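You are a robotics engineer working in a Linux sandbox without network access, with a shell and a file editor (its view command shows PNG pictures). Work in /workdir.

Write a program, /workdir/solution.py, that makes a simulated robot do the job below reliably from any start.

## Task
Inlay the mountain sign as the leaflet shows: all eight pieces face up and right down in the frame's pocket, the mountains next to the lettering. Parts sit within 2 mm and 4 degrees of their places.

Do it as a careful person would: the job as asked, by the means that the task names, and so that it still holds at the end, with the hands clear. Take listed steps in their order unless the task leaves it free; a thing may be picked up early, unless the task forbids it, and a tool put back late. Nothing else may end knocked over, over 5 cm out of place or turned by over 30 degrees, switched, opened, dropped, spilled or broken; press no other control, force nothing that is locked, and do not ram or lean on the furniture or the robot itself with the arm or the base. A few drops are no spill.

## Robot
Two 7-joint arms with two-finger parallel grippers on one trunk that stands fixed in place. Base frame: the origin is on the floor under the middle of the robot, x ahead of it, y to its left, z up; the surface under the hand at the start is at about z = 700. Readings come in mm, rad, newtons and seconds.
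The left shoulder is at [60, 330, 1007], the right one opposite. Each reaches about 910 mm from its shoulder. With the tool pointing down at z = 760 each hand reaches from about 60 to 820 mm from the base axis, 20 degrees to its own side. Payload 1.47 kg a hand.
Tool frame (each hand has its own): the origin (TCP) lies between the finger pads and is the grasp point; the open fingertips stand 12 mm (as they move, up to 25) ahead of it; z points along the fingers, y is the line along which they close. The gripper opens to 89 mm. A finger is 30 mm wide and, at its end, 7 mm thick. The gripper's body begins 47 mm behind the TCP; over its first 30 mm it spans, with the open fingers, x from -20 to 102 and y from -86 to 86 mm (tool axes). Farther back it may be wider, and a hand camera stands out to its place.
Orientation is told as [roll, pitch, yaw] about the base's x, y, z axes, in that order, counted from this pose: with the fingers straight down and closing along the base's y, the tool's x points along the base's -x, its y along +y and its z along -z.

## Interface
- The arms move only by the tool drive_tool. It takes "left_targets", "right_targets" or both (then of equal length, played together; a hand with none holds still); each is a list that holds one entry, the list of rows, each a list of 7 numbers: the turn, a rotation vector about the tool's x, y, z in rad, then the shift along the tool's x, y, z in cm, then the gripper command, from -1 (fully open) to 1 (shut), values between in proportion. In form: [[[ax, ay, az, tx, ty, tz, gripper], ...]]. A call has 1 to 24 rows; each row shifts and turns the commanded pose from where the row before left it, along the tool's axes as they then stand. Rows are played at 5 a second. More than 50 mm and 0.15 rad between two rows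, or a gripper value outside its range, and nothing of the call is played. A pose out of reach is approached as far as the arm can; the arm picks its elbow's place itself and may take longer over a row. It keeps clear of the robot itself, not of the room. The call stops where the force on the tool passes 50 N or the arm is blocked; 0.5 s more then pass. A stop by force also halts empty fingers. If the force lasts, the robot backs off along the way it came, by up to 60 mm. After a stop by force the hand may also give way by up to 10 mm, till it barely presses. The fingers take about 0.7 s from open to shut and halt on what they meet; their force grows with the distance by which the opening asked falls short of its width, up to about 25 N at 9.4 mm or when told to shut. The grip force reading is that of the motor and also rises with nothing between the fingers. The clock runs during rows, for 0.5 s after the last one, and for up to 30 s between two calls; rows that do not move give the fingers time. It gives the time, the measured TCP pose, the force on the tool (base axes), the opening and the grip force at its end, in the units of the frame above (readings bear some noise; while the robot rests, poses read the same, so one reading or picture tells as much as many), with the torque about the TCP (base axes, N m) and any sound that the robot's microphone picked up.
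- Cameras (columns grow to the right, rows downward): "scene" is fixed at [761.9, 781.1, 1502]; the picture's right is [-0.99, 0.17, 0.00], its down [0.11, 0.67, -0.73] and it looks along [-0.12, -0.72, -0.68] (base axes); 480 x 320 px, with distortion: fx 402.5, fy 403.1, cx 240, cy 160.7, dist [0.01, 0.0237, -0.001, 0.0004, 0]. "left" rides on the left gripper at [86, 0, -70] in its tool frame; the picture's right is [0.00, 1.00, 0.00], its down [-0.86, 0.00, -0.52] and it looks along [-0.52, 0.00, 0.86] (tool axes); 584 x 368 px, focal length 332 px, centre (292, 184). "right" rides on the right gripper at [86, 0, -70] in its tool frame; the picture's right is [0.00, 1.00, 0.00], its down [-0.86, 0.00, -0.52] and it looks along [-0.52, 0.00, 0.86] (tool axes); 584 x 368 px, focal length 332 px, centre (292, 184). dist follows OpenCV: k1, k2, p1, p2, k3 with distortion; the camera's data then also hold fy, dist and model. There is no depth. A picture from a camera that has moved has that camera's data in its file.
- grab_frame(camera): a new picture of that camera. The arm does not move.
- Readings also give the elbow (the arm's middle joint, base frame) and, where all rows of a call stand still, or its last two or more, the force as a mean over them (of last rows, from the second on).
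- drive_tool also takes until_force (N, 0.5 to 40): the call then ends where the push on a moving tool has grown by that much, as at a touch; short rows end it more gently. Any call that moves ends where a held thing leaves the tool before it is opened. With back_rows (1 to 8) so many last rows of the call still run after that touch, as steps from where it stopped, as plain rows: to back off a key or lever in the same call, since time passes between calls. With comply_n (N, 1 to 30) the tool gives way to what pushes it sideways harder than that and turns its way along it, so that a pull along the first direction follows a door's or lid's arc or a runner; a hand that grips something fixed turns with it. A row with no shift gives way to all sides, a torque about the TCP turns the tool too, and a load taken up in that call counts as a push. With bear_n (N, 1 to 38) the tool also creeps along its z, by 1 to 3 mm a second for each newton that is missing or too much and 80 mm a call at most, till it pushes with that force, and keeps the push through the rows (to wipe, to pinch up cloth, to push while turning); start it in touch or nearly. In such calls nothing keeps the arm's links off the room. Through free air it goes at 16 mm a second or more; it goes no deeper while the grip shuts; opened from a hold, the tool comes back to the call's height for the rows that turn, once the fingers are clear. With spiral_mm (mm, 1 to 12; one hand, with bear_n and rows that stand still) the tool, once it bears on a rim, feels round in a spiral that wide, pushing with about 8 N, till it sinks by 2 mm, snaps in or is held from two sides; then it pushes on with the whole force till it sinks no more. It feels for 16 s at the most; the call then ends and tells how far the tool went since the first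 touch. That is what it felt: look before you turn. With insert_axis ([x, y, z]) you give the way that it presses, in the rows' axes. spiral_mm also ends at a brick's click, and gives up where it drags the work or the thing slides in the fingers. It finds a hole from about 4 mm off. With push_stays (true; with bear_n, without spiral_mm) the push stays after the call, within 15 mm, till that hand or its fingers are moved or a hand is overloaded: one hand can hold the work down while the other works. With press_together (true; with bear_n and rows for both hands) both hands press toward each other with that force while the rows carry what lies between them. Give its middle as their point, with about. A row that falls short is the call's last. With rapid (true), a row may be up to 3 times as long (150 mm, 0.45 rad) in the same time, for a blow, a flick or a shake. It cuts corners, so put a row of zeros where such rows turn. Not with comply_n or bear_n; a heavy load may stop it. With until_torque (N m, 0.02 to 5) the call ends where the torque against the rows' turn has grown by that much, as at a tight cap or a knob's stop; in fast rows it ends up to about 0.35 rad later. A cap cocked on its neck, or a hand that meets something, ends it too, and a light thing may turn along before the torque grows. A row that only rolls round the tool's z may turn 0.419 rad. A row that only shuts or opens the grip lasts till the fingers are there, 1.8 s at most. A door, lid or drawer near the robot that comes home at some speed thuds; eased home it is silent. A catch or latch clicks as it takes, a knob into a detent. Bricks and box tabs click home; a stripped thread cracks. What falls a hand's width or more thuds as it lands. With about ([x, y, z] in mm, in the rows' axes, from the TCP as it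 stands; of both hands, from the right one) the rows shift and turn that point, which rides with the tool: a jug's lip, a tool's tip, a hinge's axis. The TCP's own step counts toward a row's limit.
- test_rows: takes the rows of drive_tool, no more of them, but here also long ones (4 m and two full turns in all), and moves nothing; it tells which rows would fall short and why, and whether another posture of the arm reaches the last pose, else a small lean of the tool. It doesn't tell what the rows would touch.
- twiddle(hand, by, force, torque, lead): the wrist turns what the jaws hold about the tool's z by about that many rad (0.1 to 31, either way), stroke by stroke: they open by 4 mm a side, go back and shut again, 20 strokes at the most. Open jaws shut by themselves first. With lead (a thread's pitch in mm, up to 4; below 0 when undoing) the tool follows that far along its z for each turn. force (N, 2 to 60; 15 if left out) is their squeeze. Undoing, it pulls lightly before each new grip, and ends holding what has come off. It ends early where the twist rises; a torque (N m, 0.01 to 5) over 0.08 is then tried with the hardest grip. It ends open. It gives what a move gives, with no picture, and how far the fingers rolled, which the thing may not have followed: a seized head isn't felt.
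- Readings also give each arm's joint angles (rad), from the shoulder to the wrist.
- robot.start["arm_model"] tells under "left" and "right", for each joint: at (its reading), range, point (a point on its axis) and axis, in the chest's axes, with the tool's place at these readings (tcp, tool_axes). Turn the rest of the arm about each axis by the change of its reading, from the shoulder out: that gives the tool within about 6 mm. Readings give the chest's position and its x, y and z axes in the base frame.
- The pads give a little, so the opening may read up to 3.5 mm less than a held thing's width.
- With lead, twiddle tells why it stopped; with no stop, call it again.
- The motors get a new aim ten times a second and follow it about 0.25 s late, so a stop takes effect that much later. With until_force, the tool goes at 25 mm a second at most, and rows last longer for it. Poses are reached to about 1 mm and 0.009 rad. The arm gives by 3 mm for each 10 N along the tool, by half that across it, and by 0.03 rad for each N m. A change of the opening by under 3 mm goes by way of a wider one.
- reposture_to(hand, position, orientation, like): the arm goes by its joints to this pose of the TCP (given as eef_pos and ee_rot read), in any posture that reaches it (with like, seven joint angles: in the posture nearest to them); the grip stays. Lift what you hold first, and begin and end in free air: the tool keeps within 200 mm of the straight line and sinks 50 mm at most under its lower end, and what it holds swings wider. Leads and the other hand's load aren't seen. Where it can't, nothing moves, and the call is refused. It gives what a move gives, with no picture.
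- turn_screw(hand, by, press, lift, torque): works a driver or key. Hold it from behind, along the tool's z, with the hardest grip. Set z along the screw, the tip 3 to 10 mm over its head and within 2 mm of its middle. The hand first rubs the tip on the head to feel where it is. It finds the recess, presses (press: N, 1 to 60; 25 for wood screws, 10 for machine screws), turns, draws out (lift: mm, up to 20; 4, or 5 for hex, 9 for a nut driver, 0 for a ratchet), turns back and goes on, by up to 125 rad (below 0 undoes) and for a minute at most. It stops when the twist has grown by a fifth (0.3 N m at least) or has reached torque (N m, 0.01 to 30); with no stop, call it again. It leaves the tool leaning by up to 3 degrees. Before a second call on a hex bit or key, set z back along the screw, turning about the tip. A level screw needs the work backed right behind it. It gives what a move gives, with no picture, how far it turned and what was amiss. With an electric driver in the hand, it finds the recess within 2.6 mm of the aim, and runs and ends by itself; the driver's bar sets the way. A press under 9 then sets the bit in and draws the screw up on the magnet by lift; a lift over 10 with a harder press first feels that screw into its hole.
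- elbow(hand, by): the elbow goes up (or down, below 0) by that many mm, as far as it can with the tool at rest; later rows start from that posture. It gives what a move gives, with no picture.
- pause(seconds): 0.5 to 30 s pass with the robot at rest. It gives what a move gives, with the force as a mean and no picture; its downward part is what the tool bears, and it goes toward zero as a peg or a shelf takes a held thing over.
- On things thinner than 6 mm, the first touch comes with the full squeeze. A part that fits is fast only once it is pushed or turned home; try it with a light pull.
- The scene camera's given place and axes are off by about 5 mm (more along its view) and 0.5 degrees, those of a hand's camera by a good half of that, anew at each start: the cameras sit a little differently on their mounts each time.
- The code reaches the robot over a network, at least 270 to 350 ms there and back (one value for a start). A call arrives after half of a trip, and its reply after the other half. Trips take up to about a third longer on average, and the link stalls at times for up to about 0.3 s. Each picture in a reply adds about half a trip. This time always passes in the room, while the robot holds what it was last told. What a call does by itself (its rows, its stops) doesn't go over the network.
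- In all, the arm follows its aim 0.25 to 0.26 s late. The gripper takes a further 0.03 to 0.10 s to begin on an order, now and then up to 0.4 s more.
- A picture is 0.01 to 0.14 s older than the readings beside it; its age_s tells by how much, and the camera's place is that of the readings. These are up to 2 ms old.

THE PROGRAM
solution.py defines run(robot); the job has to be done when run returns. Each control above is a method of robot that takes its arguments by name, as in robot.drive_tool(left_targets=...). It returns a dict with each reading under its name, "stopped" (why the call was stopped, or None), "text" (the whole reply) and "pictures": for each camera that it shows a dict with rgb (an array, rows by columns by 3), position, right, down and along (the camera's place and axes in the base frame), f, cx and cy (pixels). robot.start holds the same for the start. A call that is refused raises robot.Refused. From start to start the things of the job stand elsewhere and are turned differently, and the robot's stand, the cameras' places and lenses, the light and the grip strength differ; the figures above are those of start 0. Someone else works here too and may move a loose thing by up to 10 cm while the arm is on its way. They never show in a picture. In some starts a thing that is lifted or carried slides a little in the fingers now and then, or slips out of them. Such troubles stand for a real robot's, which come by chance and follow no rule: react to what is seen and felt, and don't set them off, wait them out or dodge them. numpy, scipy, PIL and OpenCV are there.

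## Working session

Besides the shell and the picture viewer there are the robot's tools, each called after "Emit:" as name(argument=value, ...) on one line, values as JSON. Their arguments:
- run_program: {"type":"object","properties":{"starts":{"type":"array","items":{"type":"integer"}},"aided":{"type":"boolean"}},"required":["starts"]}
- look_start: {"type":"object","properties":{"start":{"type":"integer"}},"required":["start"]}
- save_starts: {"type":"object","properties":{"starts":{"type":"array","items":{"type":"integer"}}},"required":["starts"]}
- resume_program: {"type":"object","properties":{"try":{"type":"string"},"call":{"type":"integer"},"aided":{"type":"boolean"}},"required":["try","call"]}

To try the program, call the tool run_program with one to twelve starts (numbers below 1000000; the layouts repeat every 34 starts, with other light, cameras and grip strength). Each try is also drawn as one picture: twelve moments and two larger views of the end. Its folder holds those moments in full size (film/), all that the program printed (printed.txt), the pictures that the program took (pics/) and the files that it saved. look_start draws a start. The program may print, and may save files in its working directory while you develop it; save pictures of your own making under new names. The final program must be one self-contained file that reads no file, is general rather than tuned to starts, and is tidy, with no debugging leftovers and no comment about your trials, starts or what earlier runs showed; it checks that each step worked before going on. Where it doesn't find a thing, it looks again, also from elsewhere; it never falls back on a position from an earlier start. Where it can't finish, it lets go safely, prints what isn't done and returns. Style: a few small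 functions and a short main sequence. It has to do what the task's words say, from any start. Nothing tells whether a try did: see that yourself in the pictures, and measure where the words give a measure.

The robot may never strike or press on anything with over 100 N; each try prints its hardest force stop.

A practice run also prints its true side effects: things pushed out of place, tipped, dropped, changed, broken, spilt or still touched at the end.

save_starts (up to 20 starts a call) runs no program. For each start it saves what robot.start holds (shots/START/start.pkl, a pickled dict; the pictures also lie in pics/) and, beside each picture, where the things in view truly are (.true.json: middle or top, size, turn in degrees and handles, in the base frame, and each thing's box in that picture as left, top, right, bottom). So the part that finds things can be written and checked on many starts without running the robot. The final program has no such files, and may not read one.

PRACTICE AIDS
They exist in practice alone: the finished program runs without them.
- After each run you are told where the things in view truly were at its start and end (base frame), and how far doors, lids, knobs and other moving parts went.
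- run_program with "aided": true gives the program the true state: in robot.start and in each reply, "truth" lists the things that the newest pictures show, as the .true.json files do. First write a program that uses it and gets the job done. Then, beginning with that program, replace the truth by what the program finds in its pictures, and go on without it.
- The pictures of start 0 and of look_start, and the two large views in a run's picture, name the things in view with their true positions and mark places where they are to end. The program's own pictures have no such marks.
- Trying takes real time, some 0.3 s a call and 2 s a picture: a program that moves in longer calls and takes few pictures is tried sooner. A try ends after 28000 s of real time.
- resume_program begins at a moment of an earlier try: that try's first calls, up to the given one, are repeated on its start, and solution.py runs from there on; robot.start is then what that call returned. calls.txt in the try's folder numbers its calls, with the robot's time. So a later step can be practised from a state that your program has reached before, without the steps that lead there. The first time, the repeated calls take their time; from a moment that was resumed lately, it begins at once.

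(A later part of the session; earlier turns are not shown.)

```bash
cd /workdir && cat src/a_model.py src/b_vision.py
```

```text
"""Inlay the mountain sign: four mountains, then four sky pieces, left to right.

Lengths are in mm, angles in rad, poses are 4 x 4 matrices. A thing's own axes are those
of the finished sign: x along the lettering, y toward the sky, z up from its underside.
"""
import copy
import itertools

import cv2
import numpy as np
from scipy.ndimage import gaussian_filter1d, map_coordinates
from scipy.spatial import cKDTree
from scipy.spatial.transform import Rotation

TABLE = 700.0
RIM, FLOOR = 21.0, 13.0             # heights of the frame's face and of its pocket's floor
POCKET = (-80.3, -43.3, 80.3, 62.3)
RIDGE = (32, 74, 46, 66, 30)        # the skyline over the pocket's lower edge, strip by strip
STRIP, PICTURE, KERF, BEVEL = 40.0, 105.0, 0.15, 0.8


class Trouble(Exception):
    """A step did not work out."""


# ---------------------------------------------------------------- poses and shapes

def shift(x=0.0, y=0.0, z=0.0):
    pose = np.eye(4)
    pose[:3, 3] = x, y, z
    return pose


def turn(x=0.0, y=0.0, z=0.0):
    pose = np.eye(4)
    pose[:3, :3] = cv2.Rodrigues(np.array([x, y, z], float))[0]
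    return pose


def twist(six):
    return shift(*six[:3]) @ turn(*six[3:])


def inverse(pose):
    return np.linalg.inv(pose)


def apply(pose, points):
    return points @ pose[:3, :3].T + pose[:3, 3]


def apply_each(poses, points):
    return points @ poses[:, :3, :3].transpose(0, 2, 1) + poses[:, None, :3, 3]


def rotvec(pose):
    return Rotation.from_matrix(pose[:3, :3]).as_rotvec()


def unit(v):
    return v / (np.linalg.norm(v, axis=-1, keepdims=True) + 1e-12)


def around(count):
    """So many angles, spread evenly over a full turn."""
    return np.arange(count) * 2 * np.pi / count


def heading(pose):
    return np.arctan2(pose[1, 0], pose[0, 0])


def slant(pose):
    """Angle between a thing's z axis and the vertical."""
    return np.arccos(np.clip(pose[2, 2], -1, 1))


def apart(a, b):
    """Distance and angle between two poses."""
    between = inverse(a) @ b
    return np.linalg.norm(between[:3, 3]), np.linalg.norm(rotvec(between))


def alike(a, b, distance, angle):
    return bool(np.less(apart(a, b), (distance, angle)).all())


def rectangle(x0, y0, x1, y1):
    return np.array([(x0, y0), (x1, y0), (x1, y1), (x0, y1)], float)


def at_height(outline, z):
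    return np.c_[outline, np.full(len(outline), z)]


def sides(outline):
    """Start, end and outward normal of each side of a counter-clockwise outline."""
    ends = np.roll(outline, -1, axis=0)
    return list(zip(outline, ends, unit((ends - outline)[:, ::-1] * [1, -1])))


def inset(outline, by):
    normals = np.array([n for _, _, n in sides(outline)])
    before = np.roll(normals, 1, axis=0)
    return outline - by * (normals + before) / (1 + (normals * before).sum(1))[:, None]


def tipped(thing, angle):
    """The turns that tip a thing over each of its sides by an angle."""
    return [turn(-angle * y, angle * x) for _, _, (x, y) in sides(thing.outline)]


class Thing:
    """An upright prism of one colour, with the pose at which it was last seen."""

    def __init__(self, name, colour, outline, height, rounding):
        self.name, self.colour, self.outline, self.height = name, colour, outline, height
        self.rounding = rounding
        self.corners = np.r_[at_height(outline, 0), at_height(outline, height)]
        self.pose = None
        self.edges = []                     # start, end and the normals of the two faces
        core, up = sides(inset(outline, rounding)), np.array([0, 0, 1.0])
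        for (a, b, n), (_, _, before) in zip(core, core[-1:] + core[:-1]):
            low, high = at_height([a, b], rounding), at_height([a, b], height - rounding)
            n, before = np.r_[n, 0], np.r_[before, 0]
            self.edges += [(*high, up, n), (*low, -up, n), (low[0], high[0], before, n)]
        self.lips = []                      # the sharp edges round a pocket
        self.peak = None                    # the corner under a snow cap
        xs, ys = (np.arange(lo + 2, hi, 4.0) for lo, hi in zip(outline.min(0), outline.max(0)))
        grid = np.array([p for p in itertools.product(xs, ys)
                         if all((p - a) @ n < 0 for a, _, n in sides(outline))])
        rim = np.concatenate([np.linspace(a, b, int(np.linalg.norm(b - a) / 3))
                              for a, b, _ in sides(outline)])
        self.face = at_height(grid, height)
        self.skin = np.concatenate([self.face] + [at_height(rim, z)
                                                  for z in np.arange(height, 0, -7)])

    def snowy(self, points):
        if self.peak is None:
            return np.zeros(len(points), bool)
        return (np.linalg.norm(points - self.peak, axis=1) < 20) & (points[:, 2] > self.height - 1)


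class Frame(Thing):
    def __init__(self):
        super().__init__("frame", "maple", rectangle(-98, -80, 98, 80), RIM, rounding=2.0)
        up = np.array([0, 0, 1.0])
        self.lips = [(*at_height([a, b], RIM), up, -np.r_[n, 0])
                     for a, b, n in sides(rectangle(*POCKET))]
        sunken = ((self.skin[:, :2] > POCKET[:2]) & (self.skin[:, :2] < POCKET[2:])).all(axis=1)
        self.skin[sunken, 2] = FLOOR


class Piece(Thing):
    def __init__(self, strip, sky):
        left, right = RIDGE[strip:strip + 2]
        if sky:
            shape = [(0, left), (STRIP, right), (STRIP, PICTURE), (0, PICTURE)]
        else:
            shape = [(0, 0), (STRIP, 0), (STRIP, right), (0, left)]
        shape = inset(np.array(shape, float), KERF) + [strip * STRIP - 80, -43]
        moments = cv2.moments(shape.astype(np.float32))
        middle = np.array([moments["m10"], moments["m01"]]) / moments["m00"]
        colour = "blue" if sky else ("brown", "red")[strip % 2]
        name = f"{colour} {'sky' if sky else 'mountain'} piece {strip + 1}"
        super().__init__(name, colour, shape - middle, 18.0 if sky else 24.0, BEVEL)
        self.strip, self.sky = strip, sky
        self.slot = shift(*middle, FLOOR)   # its place in the frame
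        if not sky:
            self.peak = np.r_[max(self.outline, key=lambda p: p[1]), self.height]
        self.shell = np.r_[self.skin, self.face * [1, 1, 0]][::2]
        self.grasp = None                   # the tool's pose in its axes while it is held
        self.pressed = self.inlaid = False


# ---------------------------------------------------------------- seeing

def camera_pose(picture):
    pose = shift(*picture["position"])
    axes = np.array([picture["right"], picture["down"], picture["along"]]).T
    pose[:3, :3] = Rotation.from_matrix(axes).as_matrix()
    return pose


def table_white(rgb):
    """The colour of the bright, neutral part of a picture."""
    top = rgb.max(2).astype(float)
    neutral = top - rgb.min(2) < 0.2 * top
    return np.median(rgb[neutral & (top >= np.percentile(top[neutral], 60))], axis=0)


def colour_masks(rgb, white):
    r, g, b = np.moveaxis((cv2.GaussianBlur(rgb, (0, 0), 0.7) + 3) / white, 2, 0)
    warm, yellow, bright = np.log(r / g), np.log(g / b), np.maximum(r, b)
    masks = {
        "blue": ((warm + yellow < -0.36) & (bright > 0.2)) | ((yellow > 0.65) & (warm < 0.4)),
        "red": warm > 0.56,
        "brown": (warm - 0.6 * yellow > 0.09) & (warm > 0.16) & (warm < 0.56) & (bright < 0.9),
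        "maple": (warm + yellow > 0.15) & (yellow > 0.06) & (yellow < 0.45)
                 & (warm - 0.6 * yellow < 0.09) & (bright > 0.4),
    }
    return {name: mask.astype(np.float32) for name, mask in masks.items()}


def sample(image, pixels):
    return map_coordinates(image, [pixels[..., 1], pixels[..., 0]], order=1, mode="nearest")


class Relief:
    """The heights of the table and of flat things on it, drawn a little lean in 1 mm cells."""
    CORNER = np.array([0, -800])

    def __init__(self, things, level):
        self.things = things
        heights = np.full((1600, 1200), level, np.float32)
        for thing in things:
            tops = [(thing.outline, thing.height)]
            if isinstance(thing, Frame):
                tops.append((rectangle(*POCKET), FLOOR))
            for outline, z in tops if slant(thing.pose) < 0.1 else []:
                top = apply(thing.pose, at_height(outline, z))
                cells = np.round(top[:, :2] - self.CORNER).astype(np.int32)
                cv2.fillConvexPoly(heights, cells, top[:, 2].min())
        heights = cv2.morphologyEx(heights, cv2.MORPH_CLOSE, np.ones((3, 3), np.uint8))
        self.heights = cv2.erode(heights, np.ones((5, 5), np.uint8))

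    def depth(self, points):
        """How far points lie under the surface."""
        x, y = np.moveaxis(np.round(points[..., :2] - self.CORNER).astype(int), -1, 0)
        return self.heights[y.clip(0, 1599), x.clip(0, 1199)] - points[..., 2]

    def covers(self, points, eye):
        sight = unit(eye - points)
        return np.any([self.depth(points + way * sight) > 1.5 for way in (2, 7, 13, 21, 32)], 0)


class View:
    """A picture from a hand camera, with the pose that the hand had."""

    def __init__(self, arm, picture):
        self.arm = arm
        self.rgb = picture["rgb"].astype(np.float32)
        self.hand = camera_pose(picture) @ inverse(arm.given_mount)
        self.hand[:3, 3] = arm.read("eef_pos")      # the place that the moves are counted from
        self.focal = picture["f"]
        self.centre = np.array([picture["cx"], picture["cy"]]) - 0.5
        self.size = np.array(self.rgb.shape[1::-1])
        self.masks = colour_masks(self.rgb, arm.white)
        self.relief = None
        self.hidden = np.zeros(self.rgb.shape[:2], np.uint8)
        for box, side in itertools.product(hand_boxes(arm.read("finger_gap"))[:3], (1, -1)):
            self.hide(self.hand, np.array(list(itertools.product(*box.T))) * [1, side, 1], 1)

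    def hide(self, pose, corners, margin):
        hull = cv2.convexHull(np.round(self.project(pose, corners)).astype(np.int32))
        cv2.fillConvexPoly(self.hidden, hull, 1)
        cv2.polylines(self.hidden, [hull], True, 1, 2 * margin)

    def behind(self, things):
        """The same view without the parts that these things cover."""
        view = copy.copy(self)
        view.hidden = self.hidden.copy()
        for thing in things:
            view.hide(thing.pose, thing.corners, 4)
        return view

    def among(self, relief):
        """The same view without the points that lie behind this relief."""
        view = copy.copy(self)
        view.relief = relief
        return view

    @property
    def camera(self):
        return self.hand @ self.arm.mount

    def pixels(self, seen):
        """Pixels of points given in the camera's axes."""
        return seen[:, :2] / np.maximum(seen[:, 2:], 5) * self.focal + self.centre

    def project(self, pose, points):
        return self.pixels(apply(inverse(self.camera) @ pose, points))

    def rays(self, pixels):
        return np.c_[(pixels - self.centre) / self.focal, np.ones(len(pixels))]

    def point_at(self, pixel, z):
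        """Where a pixel's ray comes down to a height, or None."""
        camera = self.camera
        ray = camera[:3, :3] @ self.rays(np.array([pixel]))[0]
        return camera[:3, 3] + ray * (z - camera[2, 3]) / ray[2] if ray[2] < -0.2 else None

    def shows(self, pixels, margin=0):
        inside = ((pixels >= margin) & (pixels <= self.size - 1 - margin)).all(axis=-1)
        return inside & (sample(self.hidden, pixels) == 0)


def edge_points(thing, pose, view, inner):
    """Points on a thing's outline in a view, and on its inner edges if asked.

    Returns them with their edges' directions and the normals away from the thing's colour.
    """
    eye = (inverse(pose) @ view.camera)[:3, 3]
    found = []
    for edges, is_lip in ((thing.edges, False), (thing.lips if inner else [], True)):
        for a, b, one, other in edges:
            sight, along = unit(eye - (a + b) / 2), unit(b - a)
            least, most = sorted([one @ sight, other @ sight])
            out = unit(np.cross(along, sight))
            out *= np.sign(out @ (one + other if least <= 0 else other))
            if most < 0.05:
                continue
            if is_lip:
                offset = 0
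            elif least <= 0:
                offset = thing.rounding * out
            elif inner and least > 0.12 and not thing.lips:
                offset = thing.rounding * unit(one + other)
            else:
                continue
            length = np.linalg.norm(np.diff(view.project(pose, np.array([a, b])), axis=0))
            steps = np.linspace(0, 1, int(np.clip(length / 8, 2, 24)) + 2)[1:-1, None]
            points = a + steps * (b - a) + offset
            found += [(p, along, out) for p in points[~thing.snowy(points)]]
    found = np.array(found).reshape(-1, 3, 3)
    if view.relief:
        found = found[~view.relief.covers(apply(pose, found[:, 0]), view.camera[:3, 3])]
    return np.moveaxis(found[view.shows(view.project(pose, found[:, 0]), 5)], 1, 0)


def match_edges(thing, pose, view, reach):
    """Look across each edge for its place in the picture: by colour if far, by contrast if near.

    Returns the matched points, their pixels and normals, and how many points were looked for.
    """
    near = reach < 5
    points, along, out = edge_points(thing, pose, view, near)
    pixels = view.project(pose, points)
    tangent = unit(view.project(pose, points + along) - pixels)
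    normal = tangent[:, ::-1] * [1, -1]
    normal *= np.sign(((view.project(pose, points + out) - pixels) * normal).sum(1))[:, None]
    offsets = np.arange(-reach - 3, reach + 3.1, 0.5)
    grid = (pixels[:, None, None] + offsets[:, None, None] * normal[:, None, None]
            + np.arange(-3, 4, 1.5)[:, None] * tangent[:, None, None])
    if near:
        rgb = np.stack([sample(view.rgb[..., c], grid).mean(2) for c in range(3)], axis=-1)
        energy = gaussian_filter1d(np.square(np.gradient(rgb, axis=1)).sum(2), 1.6, axis=1)
        strength = np.sqrt(energy[:, 6:-6]) / 2
    else:
        own = sample(view.masks[thing.colour], grid).mean(2)
        strength = own[:, 3:-9] + own[:, 1:-11] - own[:, 9:-3] - own[:, 11:-1]
    offsets, index = offsets[6:-6], np.arange(len(points))
    best = (strength * (1 - 0.3 * (offsets / reach) ** 2)).argmax(1).clip(1, len(offsets) - 2)
    low, peak, high = (strength[index, best + k] for k in (-1, 0, 1))
    fine = (0.5 * (low - high) / np.minimum(low - 2 * peak + high, -1e-6)).clip(-1, 1)
    matched = pixels + normal * (offsets[best] + 0.5 * fine)[:, None]
    return points[peak > 1], matched[peak > 1], normal[peak > 1], len(points)


def solve(residuals, x, spread, scale):
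    """Robust Gauss-Newton steps from x, held back by the spread expected of each unknown."""
    stiffness = np.diag(1 / np.square(spread))
    for softness in (4, 2, 1, 1):
        now = residuals(x)
        slope = np.array([residuals(x + 1e-4 * e) - now for e in np.eye(len(x))]).T / 1e-4
        weight = 1 / (1 + (now / (scale * softness)) ** 2) ** 2 / (2 * scale) ** 2
< truncated lines 367-392 >
...twist(x[:6]) @ inverse(axes)

    def residuals(x):
        pose = place(x)
        return np.concatenate([((view.project(pose, points) - pixels) * normal).sum(1)
                               for view, (points, pixels, normal, _) in zip(views, matches)])

    for reach in reaches:
        matches = [match_edges(thing, place(x), view, reach) for view in views]
        x = solve(residuals, x, spread, reach / 4)
    return place(x), (np.abs(residuals(x)) < within).sum() / max(12, sum(m[3] for m in matches))


def stencil(thing, pose, view):
    """Weights that add up a colour mask to 1 where the thing lies so, and their corner pixel."""
    hull = cv2.convexHull(view.project(pose, thing.corners).astype(np.float32))[:, 0]
    border = max(2, int(0.1 * np.sqrt(cv2.contourArea(hull))))
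    corner = np.floor(hull.min(0)).astype(int) - border
    body = np.zeros((np.ceil(hull.max(0)).astype(int) - corner + border + 1)[::-1], np.uint8)
    cv2.fillConvexPoly(body, np.round((hull - corner) * 8).astype(np.int32), 1, shift=3)
    ring = cv2.dilate(body, np.ones((2 * border + 1,) * 2, np.uint8)) - body
    if isinstance(thing, Frame):
        pocket = view.project(pose, at_height(rectangle(*POCKET), RIM))
        cv2.fillConvexPoly(body, np.round(pocket - corner).astype(np.int32), 0)
    elif thing.peak is not None:
        snow = view.project(pose, np.r_[thing.face[thing.snowy(thing.face)], [thing.peak]])
        cv2.fillConvexPoly(body, cv2.convexHull(np.round(snow - corner).astype(np.int32)), 0)
    return (body / body.sum() - ring / ring.sum()).astype(np.float32), corner


def window(image, corner, size):
    """A part of an image, filled up with zeros beyond its borders."""
    move = np.array([[1, 0, -corner[0]], [0, 1, -corner[1]]], float)
    return cv2.warpAffine(image, move, tuple(int(n) for n in size), flags=cv2.INTER_NEAREST)


def likeness(thing, pose, view):
    """How well the patch of the thing's colour has its outline: 1 at best."""
    middle = apply(inverse(view.camera) @ pose, np.zeros((1, 3)))
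    if middle[0, 2] < 60 or np.abs(view.pixels(middle) - view.centre).max() > view.centre[0]:
        return 0.0
    weights, corner = stencil(thing, pose, view)
    return float((window(view.masks[thing.colour], corner, weights.shape[::-1]) * weights).sum())


def candidates(thing, view, z):
    """Rough poses of a thing lying flat, the best few for each patch of its colour."""
    mask = view.masks[thing.colour]
    patches = cv2.morphologyEx(mask, cv2.MORPH_OPEN, np.ones((5, 5), np.uint8)).astype(np.uint8)
    _, _, stats, middles = cv2.connectedComponentsWithStats(patches)
    for (_, _, w, h, area), middle in zip(stats[1:], middles[1:]):
        spot = view.point_at(middle, z + thing.height / 2)
        if spot is None or np.hypot(*spot[:2]) > 1100:
            continue
        place = shift(spot[0], spot[1], z)
        expected = (stencil(thing, place, view)[0] > 0).sum()
        if not 0.4 * expected < area < 5 * expected:
            continue
        found = []
        for yaw in around(36):
            weights, corner = stencil(thing, place @ turn(z=yaw), view)
            slack = np.array([w, h]) // 2
            part = window(mask, corner - slack, weights.shape[::-1] + 2 * slack)
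            _, score, _, where = cv2.minMaxLoc(cv2.matchTemplate(part, weights, cv2.TM_CCORR))
            spot = view.point_at(middle + where - slack, z + thing.height / 2)
            if spot is not None and score > 0.45:
                found.append((score, shift(spot[0], spot[1], z) @ turn(z=yaw)))
        kept = []
        for _, pose in sorted(found, key=lambda f: -f[0]):
            if len(kept) < 3 and not any(alike(pose, other, 20, 0.5) for other in kept):
                kept.append(pose)
        yield from kept


def painted(thing, pose, view):
    """Whether the frame's lettering or a mountain's snow shows where it belongs."""
    if isinstance(thing, Frame):
        strip = np.mgrid[-67:-55:1.0, -70:70:1.0][::-1].reshape(2, -1).T
        grey = sample(view.rgb[..., 1], view.project(pose, at_height(strip, RIM))).reshape(12, -1)
        return np.median(np.abs(grey[:, 4:] - grey[:, :-4]).mean(0)) > 0.06 * grey.mean()
    if thing.peak is None:
        return True
    grey = sample(view.rgb[..., 1], view.project(pose, thing.face))
    snow = np.linalg.norm(thing.face - thing.peak, axis=1) < 13
    own = sample(view.masks[thing.colour], view.project(pose, thing.face[snow]))
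    return own.mean() < 0.5 and np.median(grey[snow]) > 1.6 * np.median(grey[~snow])


def quality(thing, pose, views, support):
    """How sure a fit is, from 0 to 1."""
    if not any(painted(thing, pose, view) for view in views):
        return 0.0
    return (support + np.mean([likeness(thing, pose, view) for view in views])) / 2


def sightings(thing, views, z, spread=LEVEL, guesses=()):
    """Fitted poses at which the views may show a thing, each with its quality, the best first."""
    found = []
    for view in views:
        for pose in [*guesses, *candidates(thing, view, z)]:
            if any(alike(pose, other, 8, 0.2) for _, other in found):
                continue
            pose, _ = fit(thing, pose, [view], reaches=(12, 6))
            shown = [v for v in views if v is view or v.shows(v.project(pose, thing.face)).all()]
            pose, support = fit(thing, pose, shown, spread, reaches=(6, 3, 2))
            found.append((quality(thing, pose, shown, support), pose))
    return sorted(found, key=lambda f: -f[0])


class Evidence:
    """What a view says for or against many poses of a piece at once."""

    def __init__(self, view, piece):
        self.view, self.piece = view, piece
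        own = view.masks[piece.colour]
        self.own = cv2.morphologyEx(own, cv2.MORPH_CLOSE, np.ones((9, 9), np.uint8))
        known = [thing for thing in view.relief.things if thing.colour == piece.colour]
        self.unexplained = cv2.morphologyEx(own * (1 - view.behind(known).hidden), cv2.MORPH_OPEN,
                                            np.ones((3, 3), np.uint8))
        grey = cv2.GaussianBlur(np.log(view.rgb + 20) * 60 - 150, (0, 0), 0.7).clip(0, 255)
        edges = cv2.Canny(grey.astype(np.uint8), 8, 16, L2gradient=True) > 0
        dx, dy = (cv2.Sobel(grey, -1, *order) for order in ((1, 0), (0, 1)))
        across = np.arctan2(2 * (dx * dy).sum(2), (dx ** 2 - dy ** 2).sum(2))
        layers = [edges & (np.cos(across - k * np.pi / 6) >= 0.85) for k in range(12)]
        self.distance = np.array([cv2.distanceTransform(np.uint8(~layer), cv2.DIST_L2, 3)
                                  for layer in layers])       # to edges of each direction

    def look_up(self, image, pixels, *layer):
        column, row = np.moveaxis(np.round(pixels).clip(0, self.view.size - 1).astype(int), -1, 0)
        return image[(*layer, row, column)]

    def project(self, points):
        return self.view.project(np.eye(4), points.reshape(-1, 3)).reshape(*points.shape[:-1], 2)

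    def covered(self, points):
        return ((self.look_up(self.view.hidden, self.project(points)) > 0)
                | self.view.relief.covers(points, self.view.camera[:3, 3]))

    def votes(self, points):
        """For each point, above zero if it shows the piece's colour, below if it shows another."""
        pixels = self.project(points)
        votes = 2 * self.look_up(self.own, pixels) + self.look_up(self.unexplained, pixels) - 2
        return np.where(self.view.shows(pixels), votes, 0)

    def score(self, poses, blur):
        """High where edges lie on edges, the piece's colour is inside and none is left outside."""
        piece, eye = self.piece, self.view.camera[:3, 3]
        a, b, one, other = np.moveaxis(np.array(piece.edges), 1, 0)
        sight = np.einsum("nji,nj->ni", poses[:, :3, :3], eye - poses[:, :3, 3])[:, None] - a
        facing = ((sight * one).sum(2) > 0) | ((sight * other).sum(2) > 0)
        start, end = apply_each(poses, a), apply_each(poses, b)
        way = self.project(end) - self.project(start)
        layer = np.round(np.arctan2(-way[..., 0], way[..., 1]) * 12 / np.pi).astype(int) % 12
        points = start + np.linspace(0.1, 0.9, 5)[:, None, None, None] * (end - start)
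        weight = facing * np.linalg.norm(way, axis=2) * ~self.covered(points) / 5
        near = np.exp(-self.look_up(self.distance, self.project(points), layer) / blur)
        middle = piece.corners.mean(0)
        inner = apply_each(poses, middle + 0.75 * (piece.corners - middle))
        outer = apply_each(poses, middle + 1.3 * (np.r_[piece.corners, (a + b) / 2] - middle))
        filled = np.maximum(self.look_up(self.own, self.project(inner)), self.covered(inner))
        return ((near * weight).sum((0, 2)) / (weight.sum((0, 2)) + 40) + 0.5 * filled.mean(1)
                - 0.3 * self.look_up(self.unexplained, self.project(outer)).mean(1))

    def gain(self, pose):
        """The share of the piece's outline that holds colour which nothing else explains."""
        hull = np.zeros(self.own.shape, np.uint8)
        corners = np.round(self.view.project(pose, self.piece.corners)).astype(np.int32)
        cv2.fillConvexPoly(hull, cv2.convexHull(corners), 1)
        return (self.unexplained * hull).sum() / max(1, hull.sum())


def scattered(random, count, distance, angles):
    poses = np.tile(np.eye(4), (count, 1, 1))
    poses[:, :3, :3] = Rotation.from_rotvec(random.normal(size=(count, 3)) * angles).as_matrix()
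    poses[:, :3, 3] = random.normal(size=(count, 3)) * distance
    return poses


def plausibility(evidence, poses, blur):
    """The views' mean score for each pose, less if the piece would sink into something or float."""
    relief, piece = evidence[0].view.relief, evidence[0].piece
    sunk = relief.depth(apply_each(poses, piece.shell[::5])).max(1)
    return (np.mean([e.score(poses, blur) for e in evidence], axis=0)
            - np.maximum(np.maximum(sunk - blur, -sunk - 3 * blur), 0) / 30)


def best_poses(evidence, middles, tilts, random, count=6000):
    """Try many poses near these middles and tilts, and refine ever fewer of them, down to two."""
    under = shift(z=-evidence[0].piece.height / 2)
    poses = (scattered(random, count, 0, [0, 0, 9]) @ scattered(random, count, 2, [0.25, 0.25, 0])
             @ random.choice(tilts, count))
    poses[:, :3, 3] += random.choice(middles, count)
    poses = poses[np.argsort(-plausibility(evidence, poses @ under, 6))[:60]]
    for size in np.geomspace(4, 0.6, 14):
        tried = poses @ scattered(random, 20 * len(poses), size, size / 25).reshape(20, -1, 4, 4)
        tried[0] = poses
        merit = plausibility(evidence, tried.reshape(-1, 4, 4) @ under, 1 + size).reshape(20, -1)
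        order = np.argsort(-merit.max(0))[:int(0.85 * len(poses)) + 1]
        poses = tried[merit.argmax(0)[order], order]
    return list(poses[:2] @ under)


def locate(piece, views, spot, level, guesses):
    """The merit, edge support and pose of the best fit for a piece that lies anyhow near a spot."""
    def ranked(pose, spread, bonus=0.0):
        pose, support = fit(piece, pose, views, spread, (4, 3, 2))
        gain = np.mean([e.gain(pose) for e in evidence])
        return support + plausibility(evidence, pose[None], 1.5)[0] + gain + bonus, support, pose

    random, evidence = np.random.default_rng(0), [Evidence(view, piece) for view in views]
    grid = np.mgrid[-130:130:4, -130:130:4, 8:62:4].reshape(3, -1).T + [*spot, level]
    middles = grid[(sum(e.votes(grid) for e in evidence) >= 2) & (views[0].relief.depth(grid) < -6)]
    face_up, face_down = [np.eye(4)], [turn(x=np.pi)]
    kinds = [face_up, face_up, face_down, tipped(piece, np.pi / 2), scattered(random, 6000, 0, 3)]
    loose = [ranked(pose, FREE) for tilts in (kinds if len(middles) >= 10 else [])
             for pose in best_poses(evidence, middles, tilts, random)]
    floors = [shift(*pose[:2, 3], z) @ turn(z=heading(pose)) for _, _, pose in loose
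              for z in (level, level + FLOOR) if slant(pose) < 0.15 and abs(pose[2, 3] - z) < 5]
    found = loose + [ranked(pose, FLAT, bonus=0.2) for pose in guesses + floors]
    log("    rank", *[r[0] for r in sorted(found, key=lambda r: -r[0])[:4]])
    return max(found, key=lambda f: f[0], default=(0, 0, None))


def detail(view, coarse):
    """A view's brightness without what is coarser than so many pixels."""
    grey = 330 * np.sqrt(view.rgb.mean(2) / float(view.arm.white.mean()))
    return cv2.GaussianBlur(grey, (0, 0), 0.8) - cv2.GaussianBlur(grey, (0, 0), coarse)


def edge_image(image, least=15):
    grey = (128 + image / 2).clip(0, 255).astype(np.uint8)
    return cv2.Canny(grey, least, 1.5 * least, L2gradient=True)


def stereo(first, others):
    """Points on sharp edges, in the first camera's axes, from a sweep over depths."""
    def near_edges(image):
        return cv2.blur(image, (7, 7))[rows, columns]

    lens = np.c_[np.eye(3, 2) * first.focal, [*first.centre, 1]]
    own = detail(first, 3)
    sharp = edge_image(detail(first, 30)) & cv2.dilate(edge_image(own), np.ones((2, 2), np.uint8))
    rows, columns = np.nonzero(sharp * (1 - cv2.dilate(first.hidden, np.ones((15, 15), np.uint8))))
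    nearness = np.linspace(1 / 900, 1 / 170, 240)
    scores = np.ones((len(others), len(nearness), len(rows)), np.float32)
    for view, score in zip(others, scores):
        between, image = inverse(view.camera) @ first.camera, detail(view, 3)
        for k, near in enumerate(nearness):
            warp = lens @ (between[:3, :3] + np.outer(between[:3, 3], [0, 0, near])) @ inverse(lens)
            seen = cv2.warpPerspective(image, warp, own.shape[::-1],
                                       flags=cv2.INTER_LINEAR | cv2.WARP_INVERSE_MAP)
            score[k] = 2 * near_edges(seen * own) / (near_edges(seen ** 2 + own ** 2) + 1)
    worst, scores = scores.min(0), scores.mean(0)
    best, index = scores.argmax(0).clip(1, len(nearness) - 2), np.arange(len(rows))
    low, peak, high = (scores[best + k, index] for k in (-1, 0, 1))
    rival = np.where(np.abs(np.arange(len(nearness))[:, None] - best) > 4, worst, -1).max(0)
    fine = (0.5 * (low - high) / np.minimum(low - 2 * peak + high, -1e-6)).clip(-1, 1)
    depth = 1 / (nearness[best] + fine * (nearness[1] - nearness[0]))
    sure = worst[best, index] > np.maximum(0.72, rival + 0.1)
    points = (first.rays(np.c_[columns, rows]) * depth[:, None])[sure]
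    return points[cKDTree(points).query_ball_point(points, 8, return_length=True) >= 5]


def witnessed(points, views):
    """For each point, how many of the views show its place, and how many show an edge there."""
    counts = np.zeros((len(points), 2))
    for view in views:
        pixels = view.project(np.eye(4), points)
        distance = cv2.distanceTransform(255 - edge_image(detail(view, 30), 10), cv2.DIST_L2, 3)
        shown = view.shows(pixels, 5)
        counts += np.c_[shown, shown & (sample(distance, pixels) < 3)]
    return counts
```

```bash
cd /workdir && cat src/c_arm.py && sed -n 1,200p src/d_plan.py
```

```text
# ---------------------------------------------------------------- the arms

UPPER_ARM, FOREARM, FOREARM_KINK, WRIST_OFFSET, TOOL_LENGTH = 297.7, 351.2, 0.222, 76.0, 246.6
EASY_STRETCH, WORK_STRETCH, FULL_STRETCH = 630.0, 635.0, 642.0      # from shoulder to wrist
ROLL_LIMIT = 2.75
OPEN, SHUT = 89.0, 0.0
YAW_STEP = np.radians(0.5)          # the arm takes its aim in such steps, and in whole mm
TOUCH = 4.0                         # newtons
HIGH = 1030.0                       # the hands pass over everything at this height


def tool(azimuth, lean=0.0):
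    """Fingers down, the camera looking along the azimuth, the tips swung that way by lean."""
    return turn(z=azimuth) @ turn(y=-lean) @ np.diag([-1.0, 1, -1, 1])


def fingertip(gap):
    """How far the fingertips stand ahead of the TCP: they move on arcs."""
    return np.sqrt(55 ** 2 - (gap / 2 - 9) ** 2) - 29.3


def hand_boxes(gap):
    """Boxes round the hand and its finger at y > 0, as lower and upper corners in tool axes."""
    tip, inner = fingertip(gap), gap / 2
    return np.array([[(-15, inner, tip - 17), (15, inner + 7.5, tip)],
                     [(-16, inner, tip - 45), (16, inner + 14, tip - 17)],
                     [(-20, 0, tip - 110), (20, inner + 38, tip - 45)],
                     [(20, -20, -115), (103, 20, -47)],
                     [(-42, -55, -150), (42, 55, -77)],
                     [(-48, -48, -290), (48, 48, -150)]])


def box_distance(boxes, points):
    """Distances to the nearest box. The last two, the gripper's body and the wrist, are round."""
    radii = np.r_[np.zeros(len(boxes) - 2), 25, 48][:, None]
    beyond = np.maximum(boxes[:, None, 0] - points, points - boxes[:, None, 1])
    flat = beyond[..., :2] + radii[..., None]
    across = np.linalg.norm(np.maximum(flat, 0), axis=2) + np.minimum(flat.max(2), 0) - radii
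    outside = np.hypot(np.maximum(across, 0), np.maximum(beyond[..., 2], 0))
    return (outside + np.minimum(np.maximum(across, beyond[..., 2]), 0)).min(0)


def glide(start, end, laps=0, step=40.0):
    """Poses on a straight line, eased in and out, with so many extra turns about the tool."""
    axis = np.cross(start[:3, 2], end[:3, 2])
    swing = unit(axis) * np.arctan2(np.linalg.norm(axis), start[:3, 2] @ end[:3, 2])
    spin = heading(inverse(turn(*swing) @ start) @ end) + 2 * np.pi * laps
    way = end[:3, 3] - start[:3, 3]
    rows = max(np.linalg.norm(way) / step, np.hypot(spin, np.linalg.norm(swing)) / 0.14)
    shares = np.ones(max(1, int(np.ceil(rows))))
    shares = np.r_[0.5, shares, 0.5] if rows > 1 else shares
    poses = []
    for share in np.cumsum(shares) / shares.sum():
        pose = turn(*swing * share) @ start @ turn(z=spin * share)
        pose[:3, 3] = start[:3, 3] + way * share
        poses.append(pose)
    return poses


class Arm:
    def __init__(self, robot, side):
        self.robot, self.side = robot, side
        self.reading = robot.start
        self.gap = OPEN                     # the opening last asked for
        self.shoulder = (np.array(robot.start["chest position"])
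                         + robot.start["arm_model"][side]["point"][0])
        picture = robot.start["pictures"][side]
        self.white = table_white(picture["rgb"])
        self.given_mount = inverse(self.pose) @ camera_pose(picture)
        self.mount = self.given_mount       # refined by calibrate()
        self.calibrated = False
        self.load = None                    # the piece in the fingers

    def read(self, name):
        return self.reading[f"{self.side}_{name}"]

    @property
    def pose(self):
        pose = shift(*self.read("eef_pos"))
        pose[:3, :3] = Rotation.from_euler("xyz", self.read("ee_rot")).as_matrix()
        return pose @ tool(0)

    @property
    def roll(self):
        """The last joint's angle about the tool's z."""
        return self.read("joint angles")[6] * (1 if self.side == "right" else -1)

    @property
    def slump(self):
        """How far the arm's posture is from the planned one, told by the last joint."""
        return abs(self.roll - self.posture(self.pose)[1])

    @property
    def twisted(self):
        """Whether the shoulder or the wrist is turning over."""
        angles = self.read("joint angles")
        return abs(angles[2]) > 1.2 or angles[5] < 0.15 or self.slump > 0.6

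    @property
    def holding(self):
        return self.gap == SHUT and self.read("finger_gap") > 10

    @property
    def lowest(self):
        """The height of the fingertips' lowest corner."""
        tip = fingertip(self.read("finger_gap"))
        return apply(self.pose, np.array([(-15, 0, tip), (15, 0, tip)]))[:, 2].min()

    def posture(self, pose):
        """Stretch from shoulder to wrist, last joint's angle, wrist and forearm, elbow up."""
        x, _, z, tcp = pose[:3].T
        flange = tcp - TOOL_LENGTH * z
        forearm = unit(flange - self.shoulder)
        for _ in range(3):
            outward = unit(forearm - (forearm @ z) * z)
            wrist = flange - WRIST_OFFSET * outward
            stretch = np.linalg.norm(wrist - self.shoulder)
            line = (wrist - self.shoulder) / stretch
            cosine = (stretch ** 2 + FOREARM ** 2 - UPPER_ARM ** 2) / (2 * stretch * FOREARM)
            bend = np.arccos(min(cosine, 1)) + FOREARM_KINK
            forearm = line * np.cos(bend) - unit([0, 0, 1] - line * line[2]) * np.sin(bend)
        return stretch, np.arctan2(-outward @ pose[:3, 1], outward @ x), wrist, forearm

    def reaches(self, pose, limit=EASY_STRETCH):
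        stretch, roll, _, forearm = self.posture(pose)
        parts = apply(pose, np.array([(0, 0, 0), (100, 0, -80), (0, 0, -TOOL_LENGTH)]))
        return (260 < stretch < limit and abs(roll) < ROLL_LIMIT and forearm @ pose[:3, 2] < 0.93
                and parts[:, 0].min() > self.shoulder[0] + 140)

    def works_at(self, pose):
        """Whether the arm reaches a pose well enough for fine work, and can rise from there."""
        return self.reaches(pose, WORK_STRETCH) and self.reaches(shift(z=40) @ pose, FULL_STRETCH)

    def line(self, start, roll, end, step=40.0):
        """A glide that turns the way the last joint allows, and that joint's angle at its end."""
        rolls = np.unwrap([roll] + [self.posture(p)[1] for p in [start] + glide(start, end)])
        final = self.posture(end)[1]
        return glide(start, end, round((final - rolls[-1]) / (2 * np.pi)), step), final

    def rows(self, poses):
        grip = 1 - 2 * self.gap / OPEN
        steps = [inverse(a) @ b for a, b in zip([self.pose] + poses, poses)]
        return [[*map(float, rotvec(s)), *map(float, s[:3, 3] / 10), float(grip)] for s in steps]

    def can_follow(self, legs):
        """Ask the robot whether it gets through these paths, one after the other."""
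        shares = np.linspace(0, 1, 24 // len(legs) + 1)[1:]
        poses = [leg[k] for leg in legs
                 for k in np.unique((shares * len(leg) - 1).clip(0).astype(int))]
        reply = self.robot.test_rows(**{f"{self.side}_targets": [self.rows(poses)]})
        return "short" not in reply["text"]

    def drive(self, poses, rest=0, **options):
        """Go through the poses. Returns why the robot stopped early, or None."""
        rows = self.rows(poses + poses[-1:] * rest)
        for first in range(0, len(rows), 24):
            targets = {f"{self.side}_targets": [rows[first:first + 24]]}
            self.reading = self.robot.drive_tool(**targets, **options)
            lost = "left the tool" in (self.reading["stopped"] or "") or not self.holding
            if self.load and lost:
                self.load.pose = self.pose @ inverse(self.load.grasp)
                self.load.pose[2, 3] = TABLE
                name, self.load = self.load.name, None
                raise Trouble(f"the {name} slipped out of the fingers")
            if self.reading["stopped"]:
                break
        return self.reading["stopped"]

    def follow(self, poses, **options):
        """Go through free air."""
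        start = self.pose
        stopped = self.drive(poses, rest=2, **options)
        if stopped and options:
            passed = np.argmin([np.dot(apart(self.pose, pose), (1, 200)) for pose in poses])
            self.drive(glide(self.pose, ([start, start] + poses)[passed]))
        if stopped or not alike(self.pose, poses[-1], 10, 0.08):
            raise Trouble(stopped or f"the {self.side} arm fell short")

    def raise_elbow(self):
        if self.slump > 0.2:
            self.reading = self.robot.elbow(hand=self.side, by=200)

    def unwind(self, pose):
        """Go by the joints to a pose with the fingers down just ahead of the shoulder."""
        roll = self.posture(pose)[1] * (1 if self.side == "right" else -1)
        self.reading = self.robot.reposture_to(
            hand=self.side, position=pose[:3, 3].tolist(),
            orientation=[0, 0, float(heading(pose @ tool(0)))],
            like=[0, -0.8, 0, 2.5, 0, 1.5, float(roll)])

    def move(self, pose, step=15.0):
        self.follow(glide(self.pose, pose, step=step))

    def feel(self, pose, force, step=4.0):
        """Go slowly toward a pose and stop at a touch. Returns whether something stopped it."""
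        return bool(self.drive(glide(self.pose, pose, step=step), until_force=force))

    def settle(self, pose):
        """Bring what is under the fingertips as near as the arm's whole steps allow."""
        below = np.array([0, 0, 35.0])
        for _ in range(3):
            now = self.pose
            yaw = YAW_STEP * np.round(0.85 * heading(pose @ inverse(now)) / YAW_STEP)
            now[:3, :3] = turn(z=yaw)[:3, :3] @ now[:3, :3]
            step = np.round((apply(pose, below) - apply(now, below)) * [0.85, 0.85, 0.75])
            if not (yaw or step.any()):
                break
            self.drive([shift(*step) @ now])

    def grip(self, gap):
        self.gap, self.load = gap, None
        self.drive([self.pose], rest=1)

    def close_on(self, width):
        """Grip something so wide, hard only once it is felt. Returns whether it is held."""
        for gap in (width - 2, width - 6):
            self.grip(gap)
            log("  gentle", self.read("finger_gap") - gap, self.read("grip_force"))
            if self.read("wrist_force")[2] > 1.5 * TOUCH:
                break                       # a fingertip stands on something
            if self.read("finger_gap") > gap + 1:
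                self.grip(SHUT)
                return -5 < self.read("finger_gap") - width < 3
        return False

    def look(self):
        return View(self, self.robot.grab_frame(camera=self.side)["pictures"][self.side])


# ---------------------------------------------------------------- planning

PINCH, DEEP = 6.0, 12.0             # how far below a piece's face the fingertips grip
WIDTH = STRIP - 2 * KERF
LIFT = 33.0                         # pieces are carried low, just clear of the others


def over_table(pose, boxes):
    """The hand's clearance over the table, which the fingers may come much nearer."""
    up = pose[2, :3] * [1, 0, 1] - [0, abs(pose[2, 1]), 0]
    heights = np.minimum(boxes[:, 0] * up, boxes[:, 1] * up).sum(1) + pose[2, 3] - TABLE
    return min(10 * (heights[:2].min() - 1), heights[2:].min() - 5)


class Bench:
    """What is known of the work place, and which arm is at work."""

    def __init__(self, robot):
        self.arms = [Arm(robot, "left"), Arm(robot, "right")]
        self.frame = Frame()
        self.pieces = [Piece(strip, sky) for sky in (False, True) for strip in range(4)]
        self.others = np.zeros((0, 3))      # points on everything else that stands up
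        self.ground = []                    # places where things were seen to lie on the table
        self.failed = []                    # poses of the hand at which a grasp went wrong
        self.active = self.plan = None
        self.surveyed = False
        self.refresh()

    @property
    def inlaid(self):
        return [piece for piece in self.pieces if piece.inlaid]

    @property
    def due(self):
        """The next piece in the leaflet's order, or None."""
        return next((piece for piece in self.pieces if not piece.inlaid), None)

    @property
    def level(self):
        """The table's height."""
        return TABLE if self.frame.pose is None else self.frame.pose[2, 3]

    def refresh(self, without=None):
        """Gather the points that the hand has to keep clear of, each with a margin."""
        for piece in self.inlaid:
            piece.pose = self.frame.pose @ piece.slot
        things = [t for t in [self.frame, *self.pieces] if t.pose is not None and t is not without]
        known = np.concatenate([np.zeros((0, 3))] + [apply(t.pose, t.skin) for t in things])
        self.points = np.r_[known, self.others]
        self.margins = np.r_[np.zeros(len(known)), np.clip((self.others[:, 2] - TABLE) / 30, 0, 3)]
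        self.tree = cKDTree(self.points)
        self.relief = Relief(things, self.level)

    def clearance(self, arm, pose, gap, load=None, above=0.0):
        """Free distance round the hand, its forearm and its load (points in tool axes)."""
        boxes = hand_boxes(gap)
        _, _, wrist, forearm = arm.posture(pose)
        links = wrist - np.outer([0, 70, 140, 210], forearm)
        free = min(30.0, over_table(pose, boxes),
                   self.tree.query(links, distance_upper_bound=99)[0].min() - 68)
        if load is not None:
            distance, index = self.tree.query(apply(pose, load))
            ease = np.where(self.points[index, 2] < TABLE + 42, 3, 1)
            free = min(free, (ease * (distance - 3)).min(), apply(pose, load)[:, 2].min() - TABLE)
        local = apply(inverse(pose), self.points)
        local[:, 1] = np.abs(local[:, 1])
        near = ((local > boxes[:, 0].min(0) - 30) & (local < boxes[:, 1].max(0) + 30)).all(axis=1)
        near &= self.points[:, 2] > above
        if near.any():
            free = min(free, (box_distance(boxes, local[near]) - self.margins[near]).min())
        return free

    def catches(self, pose, width):
        """Whether the fingers would meet anything else as they shut to this width."""
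        x, y, z = apply(inverse(pose), self.points).T
        swept = (np.abs(x) < 16) & (np.abs(np.abs(y) - width / 2 - 3) < 6)
        return (swept & (z > -20) & (z < fingertip(width) - 2)).any()

    def crowding(self, arm, pose, gap):
        """A cost for having the hand near something tall."""
        return max(0, 20 - self.clearance(arm, pose, gap, above=TABLE + 42)) / 10


def raised(arm, pose, height):
    """The pose lifted to a height, and drawn toward the shoulder as far as the arm needs."""
    pose = shift(z=max(0, height - pose[2, 3])) @ pose
    inward = unit((arm.shoulder - pose[:3, 3]) * [1, 1, 0])
    for _ in range(40):
        if arm.posture(pose)[0] < FULL_STRETCH:
            break
        pose = shift(*inward * 8) @ pose
    return pose


def detours(arm, start, end):
    """Lists of stops between two poses: straight, then ever higher and farther drawn back."""
    yield [start, end]
    low = max(start[2, 3], end[2, 3])
    for height in np.unique(np.minimum(low + np.r_[0, 10, 25:400:35], HIGH)):
        for back in ((0, 0), (70, 0), (0, 70), (140, 0), (0, 140), (140, 140)):
            stops = [pose @ shift(z=-by) for pose, by in zip((start, end), back)]
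            if max(pose[2, 3] for pose in stops) <= height + 70:
                yield [start, *(raised(arm, pose, height) for pose in stops), end]


def route(bench, arm, start, roll, end, gap, load=None):
    """The lowest clear way between two poses as a list of poses, and whether even that is tight."""
    wanted = min([18] + [bench.clearance(arm, p, gap, load) for p in (start, end)]) - 2
    best, aligned = (-np.inf, None), arm.posture(start)[3] @ start[:3, 2]
    for stops in detours(arm, start, end):
        path, angle, free = [], roll, wanted
        for a, b in zip(stops, stops[1:]):
            if np.abs(a - b).max() > 1e-3:
                leg, angle = arm.line(a, angle, b, step=40.0 if load is None else 30.0)
                path += leg
        for pose in path:
            if arm.posture(pose)[3] @ pose[:3, 2] > max(0.96, aligned):
                free = -np.inf              # the wrist would turn over
            if free > best[0]:
                free = min(free, bench.clearance(arm, pose, gap, load))
        if free == wanted:
            return path or [end], False
        best = max(best, (free, path), key=lambda way: way[0])
    return best[1], best[0] < min(wanted, 2) - 1


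def sidesteps(arm, pose):
    """Three poses a little apart, for seeing in depth."""
    right, down = (pose @ arm.mount)[:3, :2].T
    outward = pose[:3, 3] - arm.shoulder
    return [shift(*65 * step) @ pose
            for step in (np.zeros(3), down * np.sign(down[2]), right * -np.sign(right @ outward))]


def stations(bench, view, count=7):
    """High poses of a hand from which the space round the frame is best seen, taken together."""
    arm, view, middle = view.arm, copy.copy(view), bench.frame.pose[:3, 3]
    space = np.mgrid[-360:361:60, -360:361:60, 0:281:140].reshape(3, -1).T
    space = space[np.hypot(*space[:, :2].T) < 385] + middle
    poses, merits = [], []
    for x, y, azimuth, lean in itertools.product(
            range(-400, 1, 100), range(-300, 301, 100), around(12), (-0.3, 0.1, 0.45, 0.75)):
        steps = sidesteps(arm, shift(middle[0] + x, middle[1] + y, HIGH) @ tool(azimuth, lean))
        if not all(arm.reaches(pose, EASY_STRETCH - 30) for pose in steps):
            continue
        sight = space - (steps[0] @ arm.mount)[:3, 3]
        distance = np.linalg.norm(sight, axis=1)
        merit = np.minimum(1, 450 / distance) * (distance > 220)
        merit *= np.where(space[:, 2] > middle[2], 1, -1.5 * sight[:, 2] / distance)
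        for view.hand in steps:
            merit *= view.shows(view.project(np.eye(4), space), 12)
        poses.append(steps[0])
        merits.append(merit)
    chosen = []
    for _ in range(count):
        covered = np.max([np.zeros(len(space))] + [merits[k] for k in chosen], axis=0)
        chosen.append(np.maximum(merits, covered).sum(1).argmax())
    return sorted((poses[k] for k in chosen), key=lambda p: arm.posture(p)[1] * -np.sign(arm.roll))


def viewpoints(bench, arm, target, distance, roll=None, lean=0.0, lowest=TABLE + 60):
    """Hand poses with the camera aimed at a point, those near this roll and lean first."""
    roll, found = arm.roll if roll is None else roll, []
    for azimuth, extra in itertools.product(around(24), (0, -0.2, 0.2, -0.4, 0.4)):
        pose = tool(azimuth, lean + extra)
        pose = shift(*target - apply(pose @ arm.mount, np.array([0, 0, distance]))) @ pose
        if arm.reaches(pose, EASY_STRETCH - 15) and pose[2, 3] > lowest:
            found.append((abs(arm.posture(pose)[1] - roll) + 5 * abs(extra), pose))
    return (pose for _, pose in sorted(found, key=lambda f: f[0])
            if bench.clearance(arm, pose, OPEN) > 25)


def touching(bench, arm, point):
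    """The handiest clear pose of the hand with the shut fingertips on a point."""
    found = []
    for azimuth, lean in itertools.product(around(48), np.arange(-6, 7) * 0.15):
        pose = tool(heading(bench.frame.pose) + azimuth, lean)
        tip = np.array([12 * np.sign(lean), 0, fingertip(SHUT)])
        pose = shift(*point - apply(pose, tip) + [0, 0, 3 * np.sin(abs(lean))]) @ pose
        if arm.works_at(pose):
            effort = abs(arm.posture(pose)[1] - arm.roll) + 4 * abs(lean) + 9 * (abs(lean) > 0.4)
            found.append((effort, pose))
    for _, pose in sorted(found, key=lambda f: f[0]):
        if all(bench.clearance(arm, shift(z=z) @ pose, SHUT, above=point[2] + 3) > 2
               for z in (0, 20)):
            return pose
    raise Trouble("no room for the fingertips")


def pad_points(width, azimuth, lean, depth):
    """Tool pose that puts the pads' lowest corner so deep under z = 0, and the pad under z = 0."""
    pad = np.mgrid[-15:15.1:1.0, 0:1, -30:0.1:0.5].reshape(3, -1).T + [0, 0, fingertip(width)]
    pose = tool(azimuth, lean)
    pad = apply(pose, pad)
    rise = -depth - pad[:, 2].min()
    return shift(z=rise) @ pose, pad[pad[:, 2] + rise < 0]


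def pinch(piece, azimuth, lean):
    """Tool pose in a piece's axes for a grip on the top of its two parallel sides.
```

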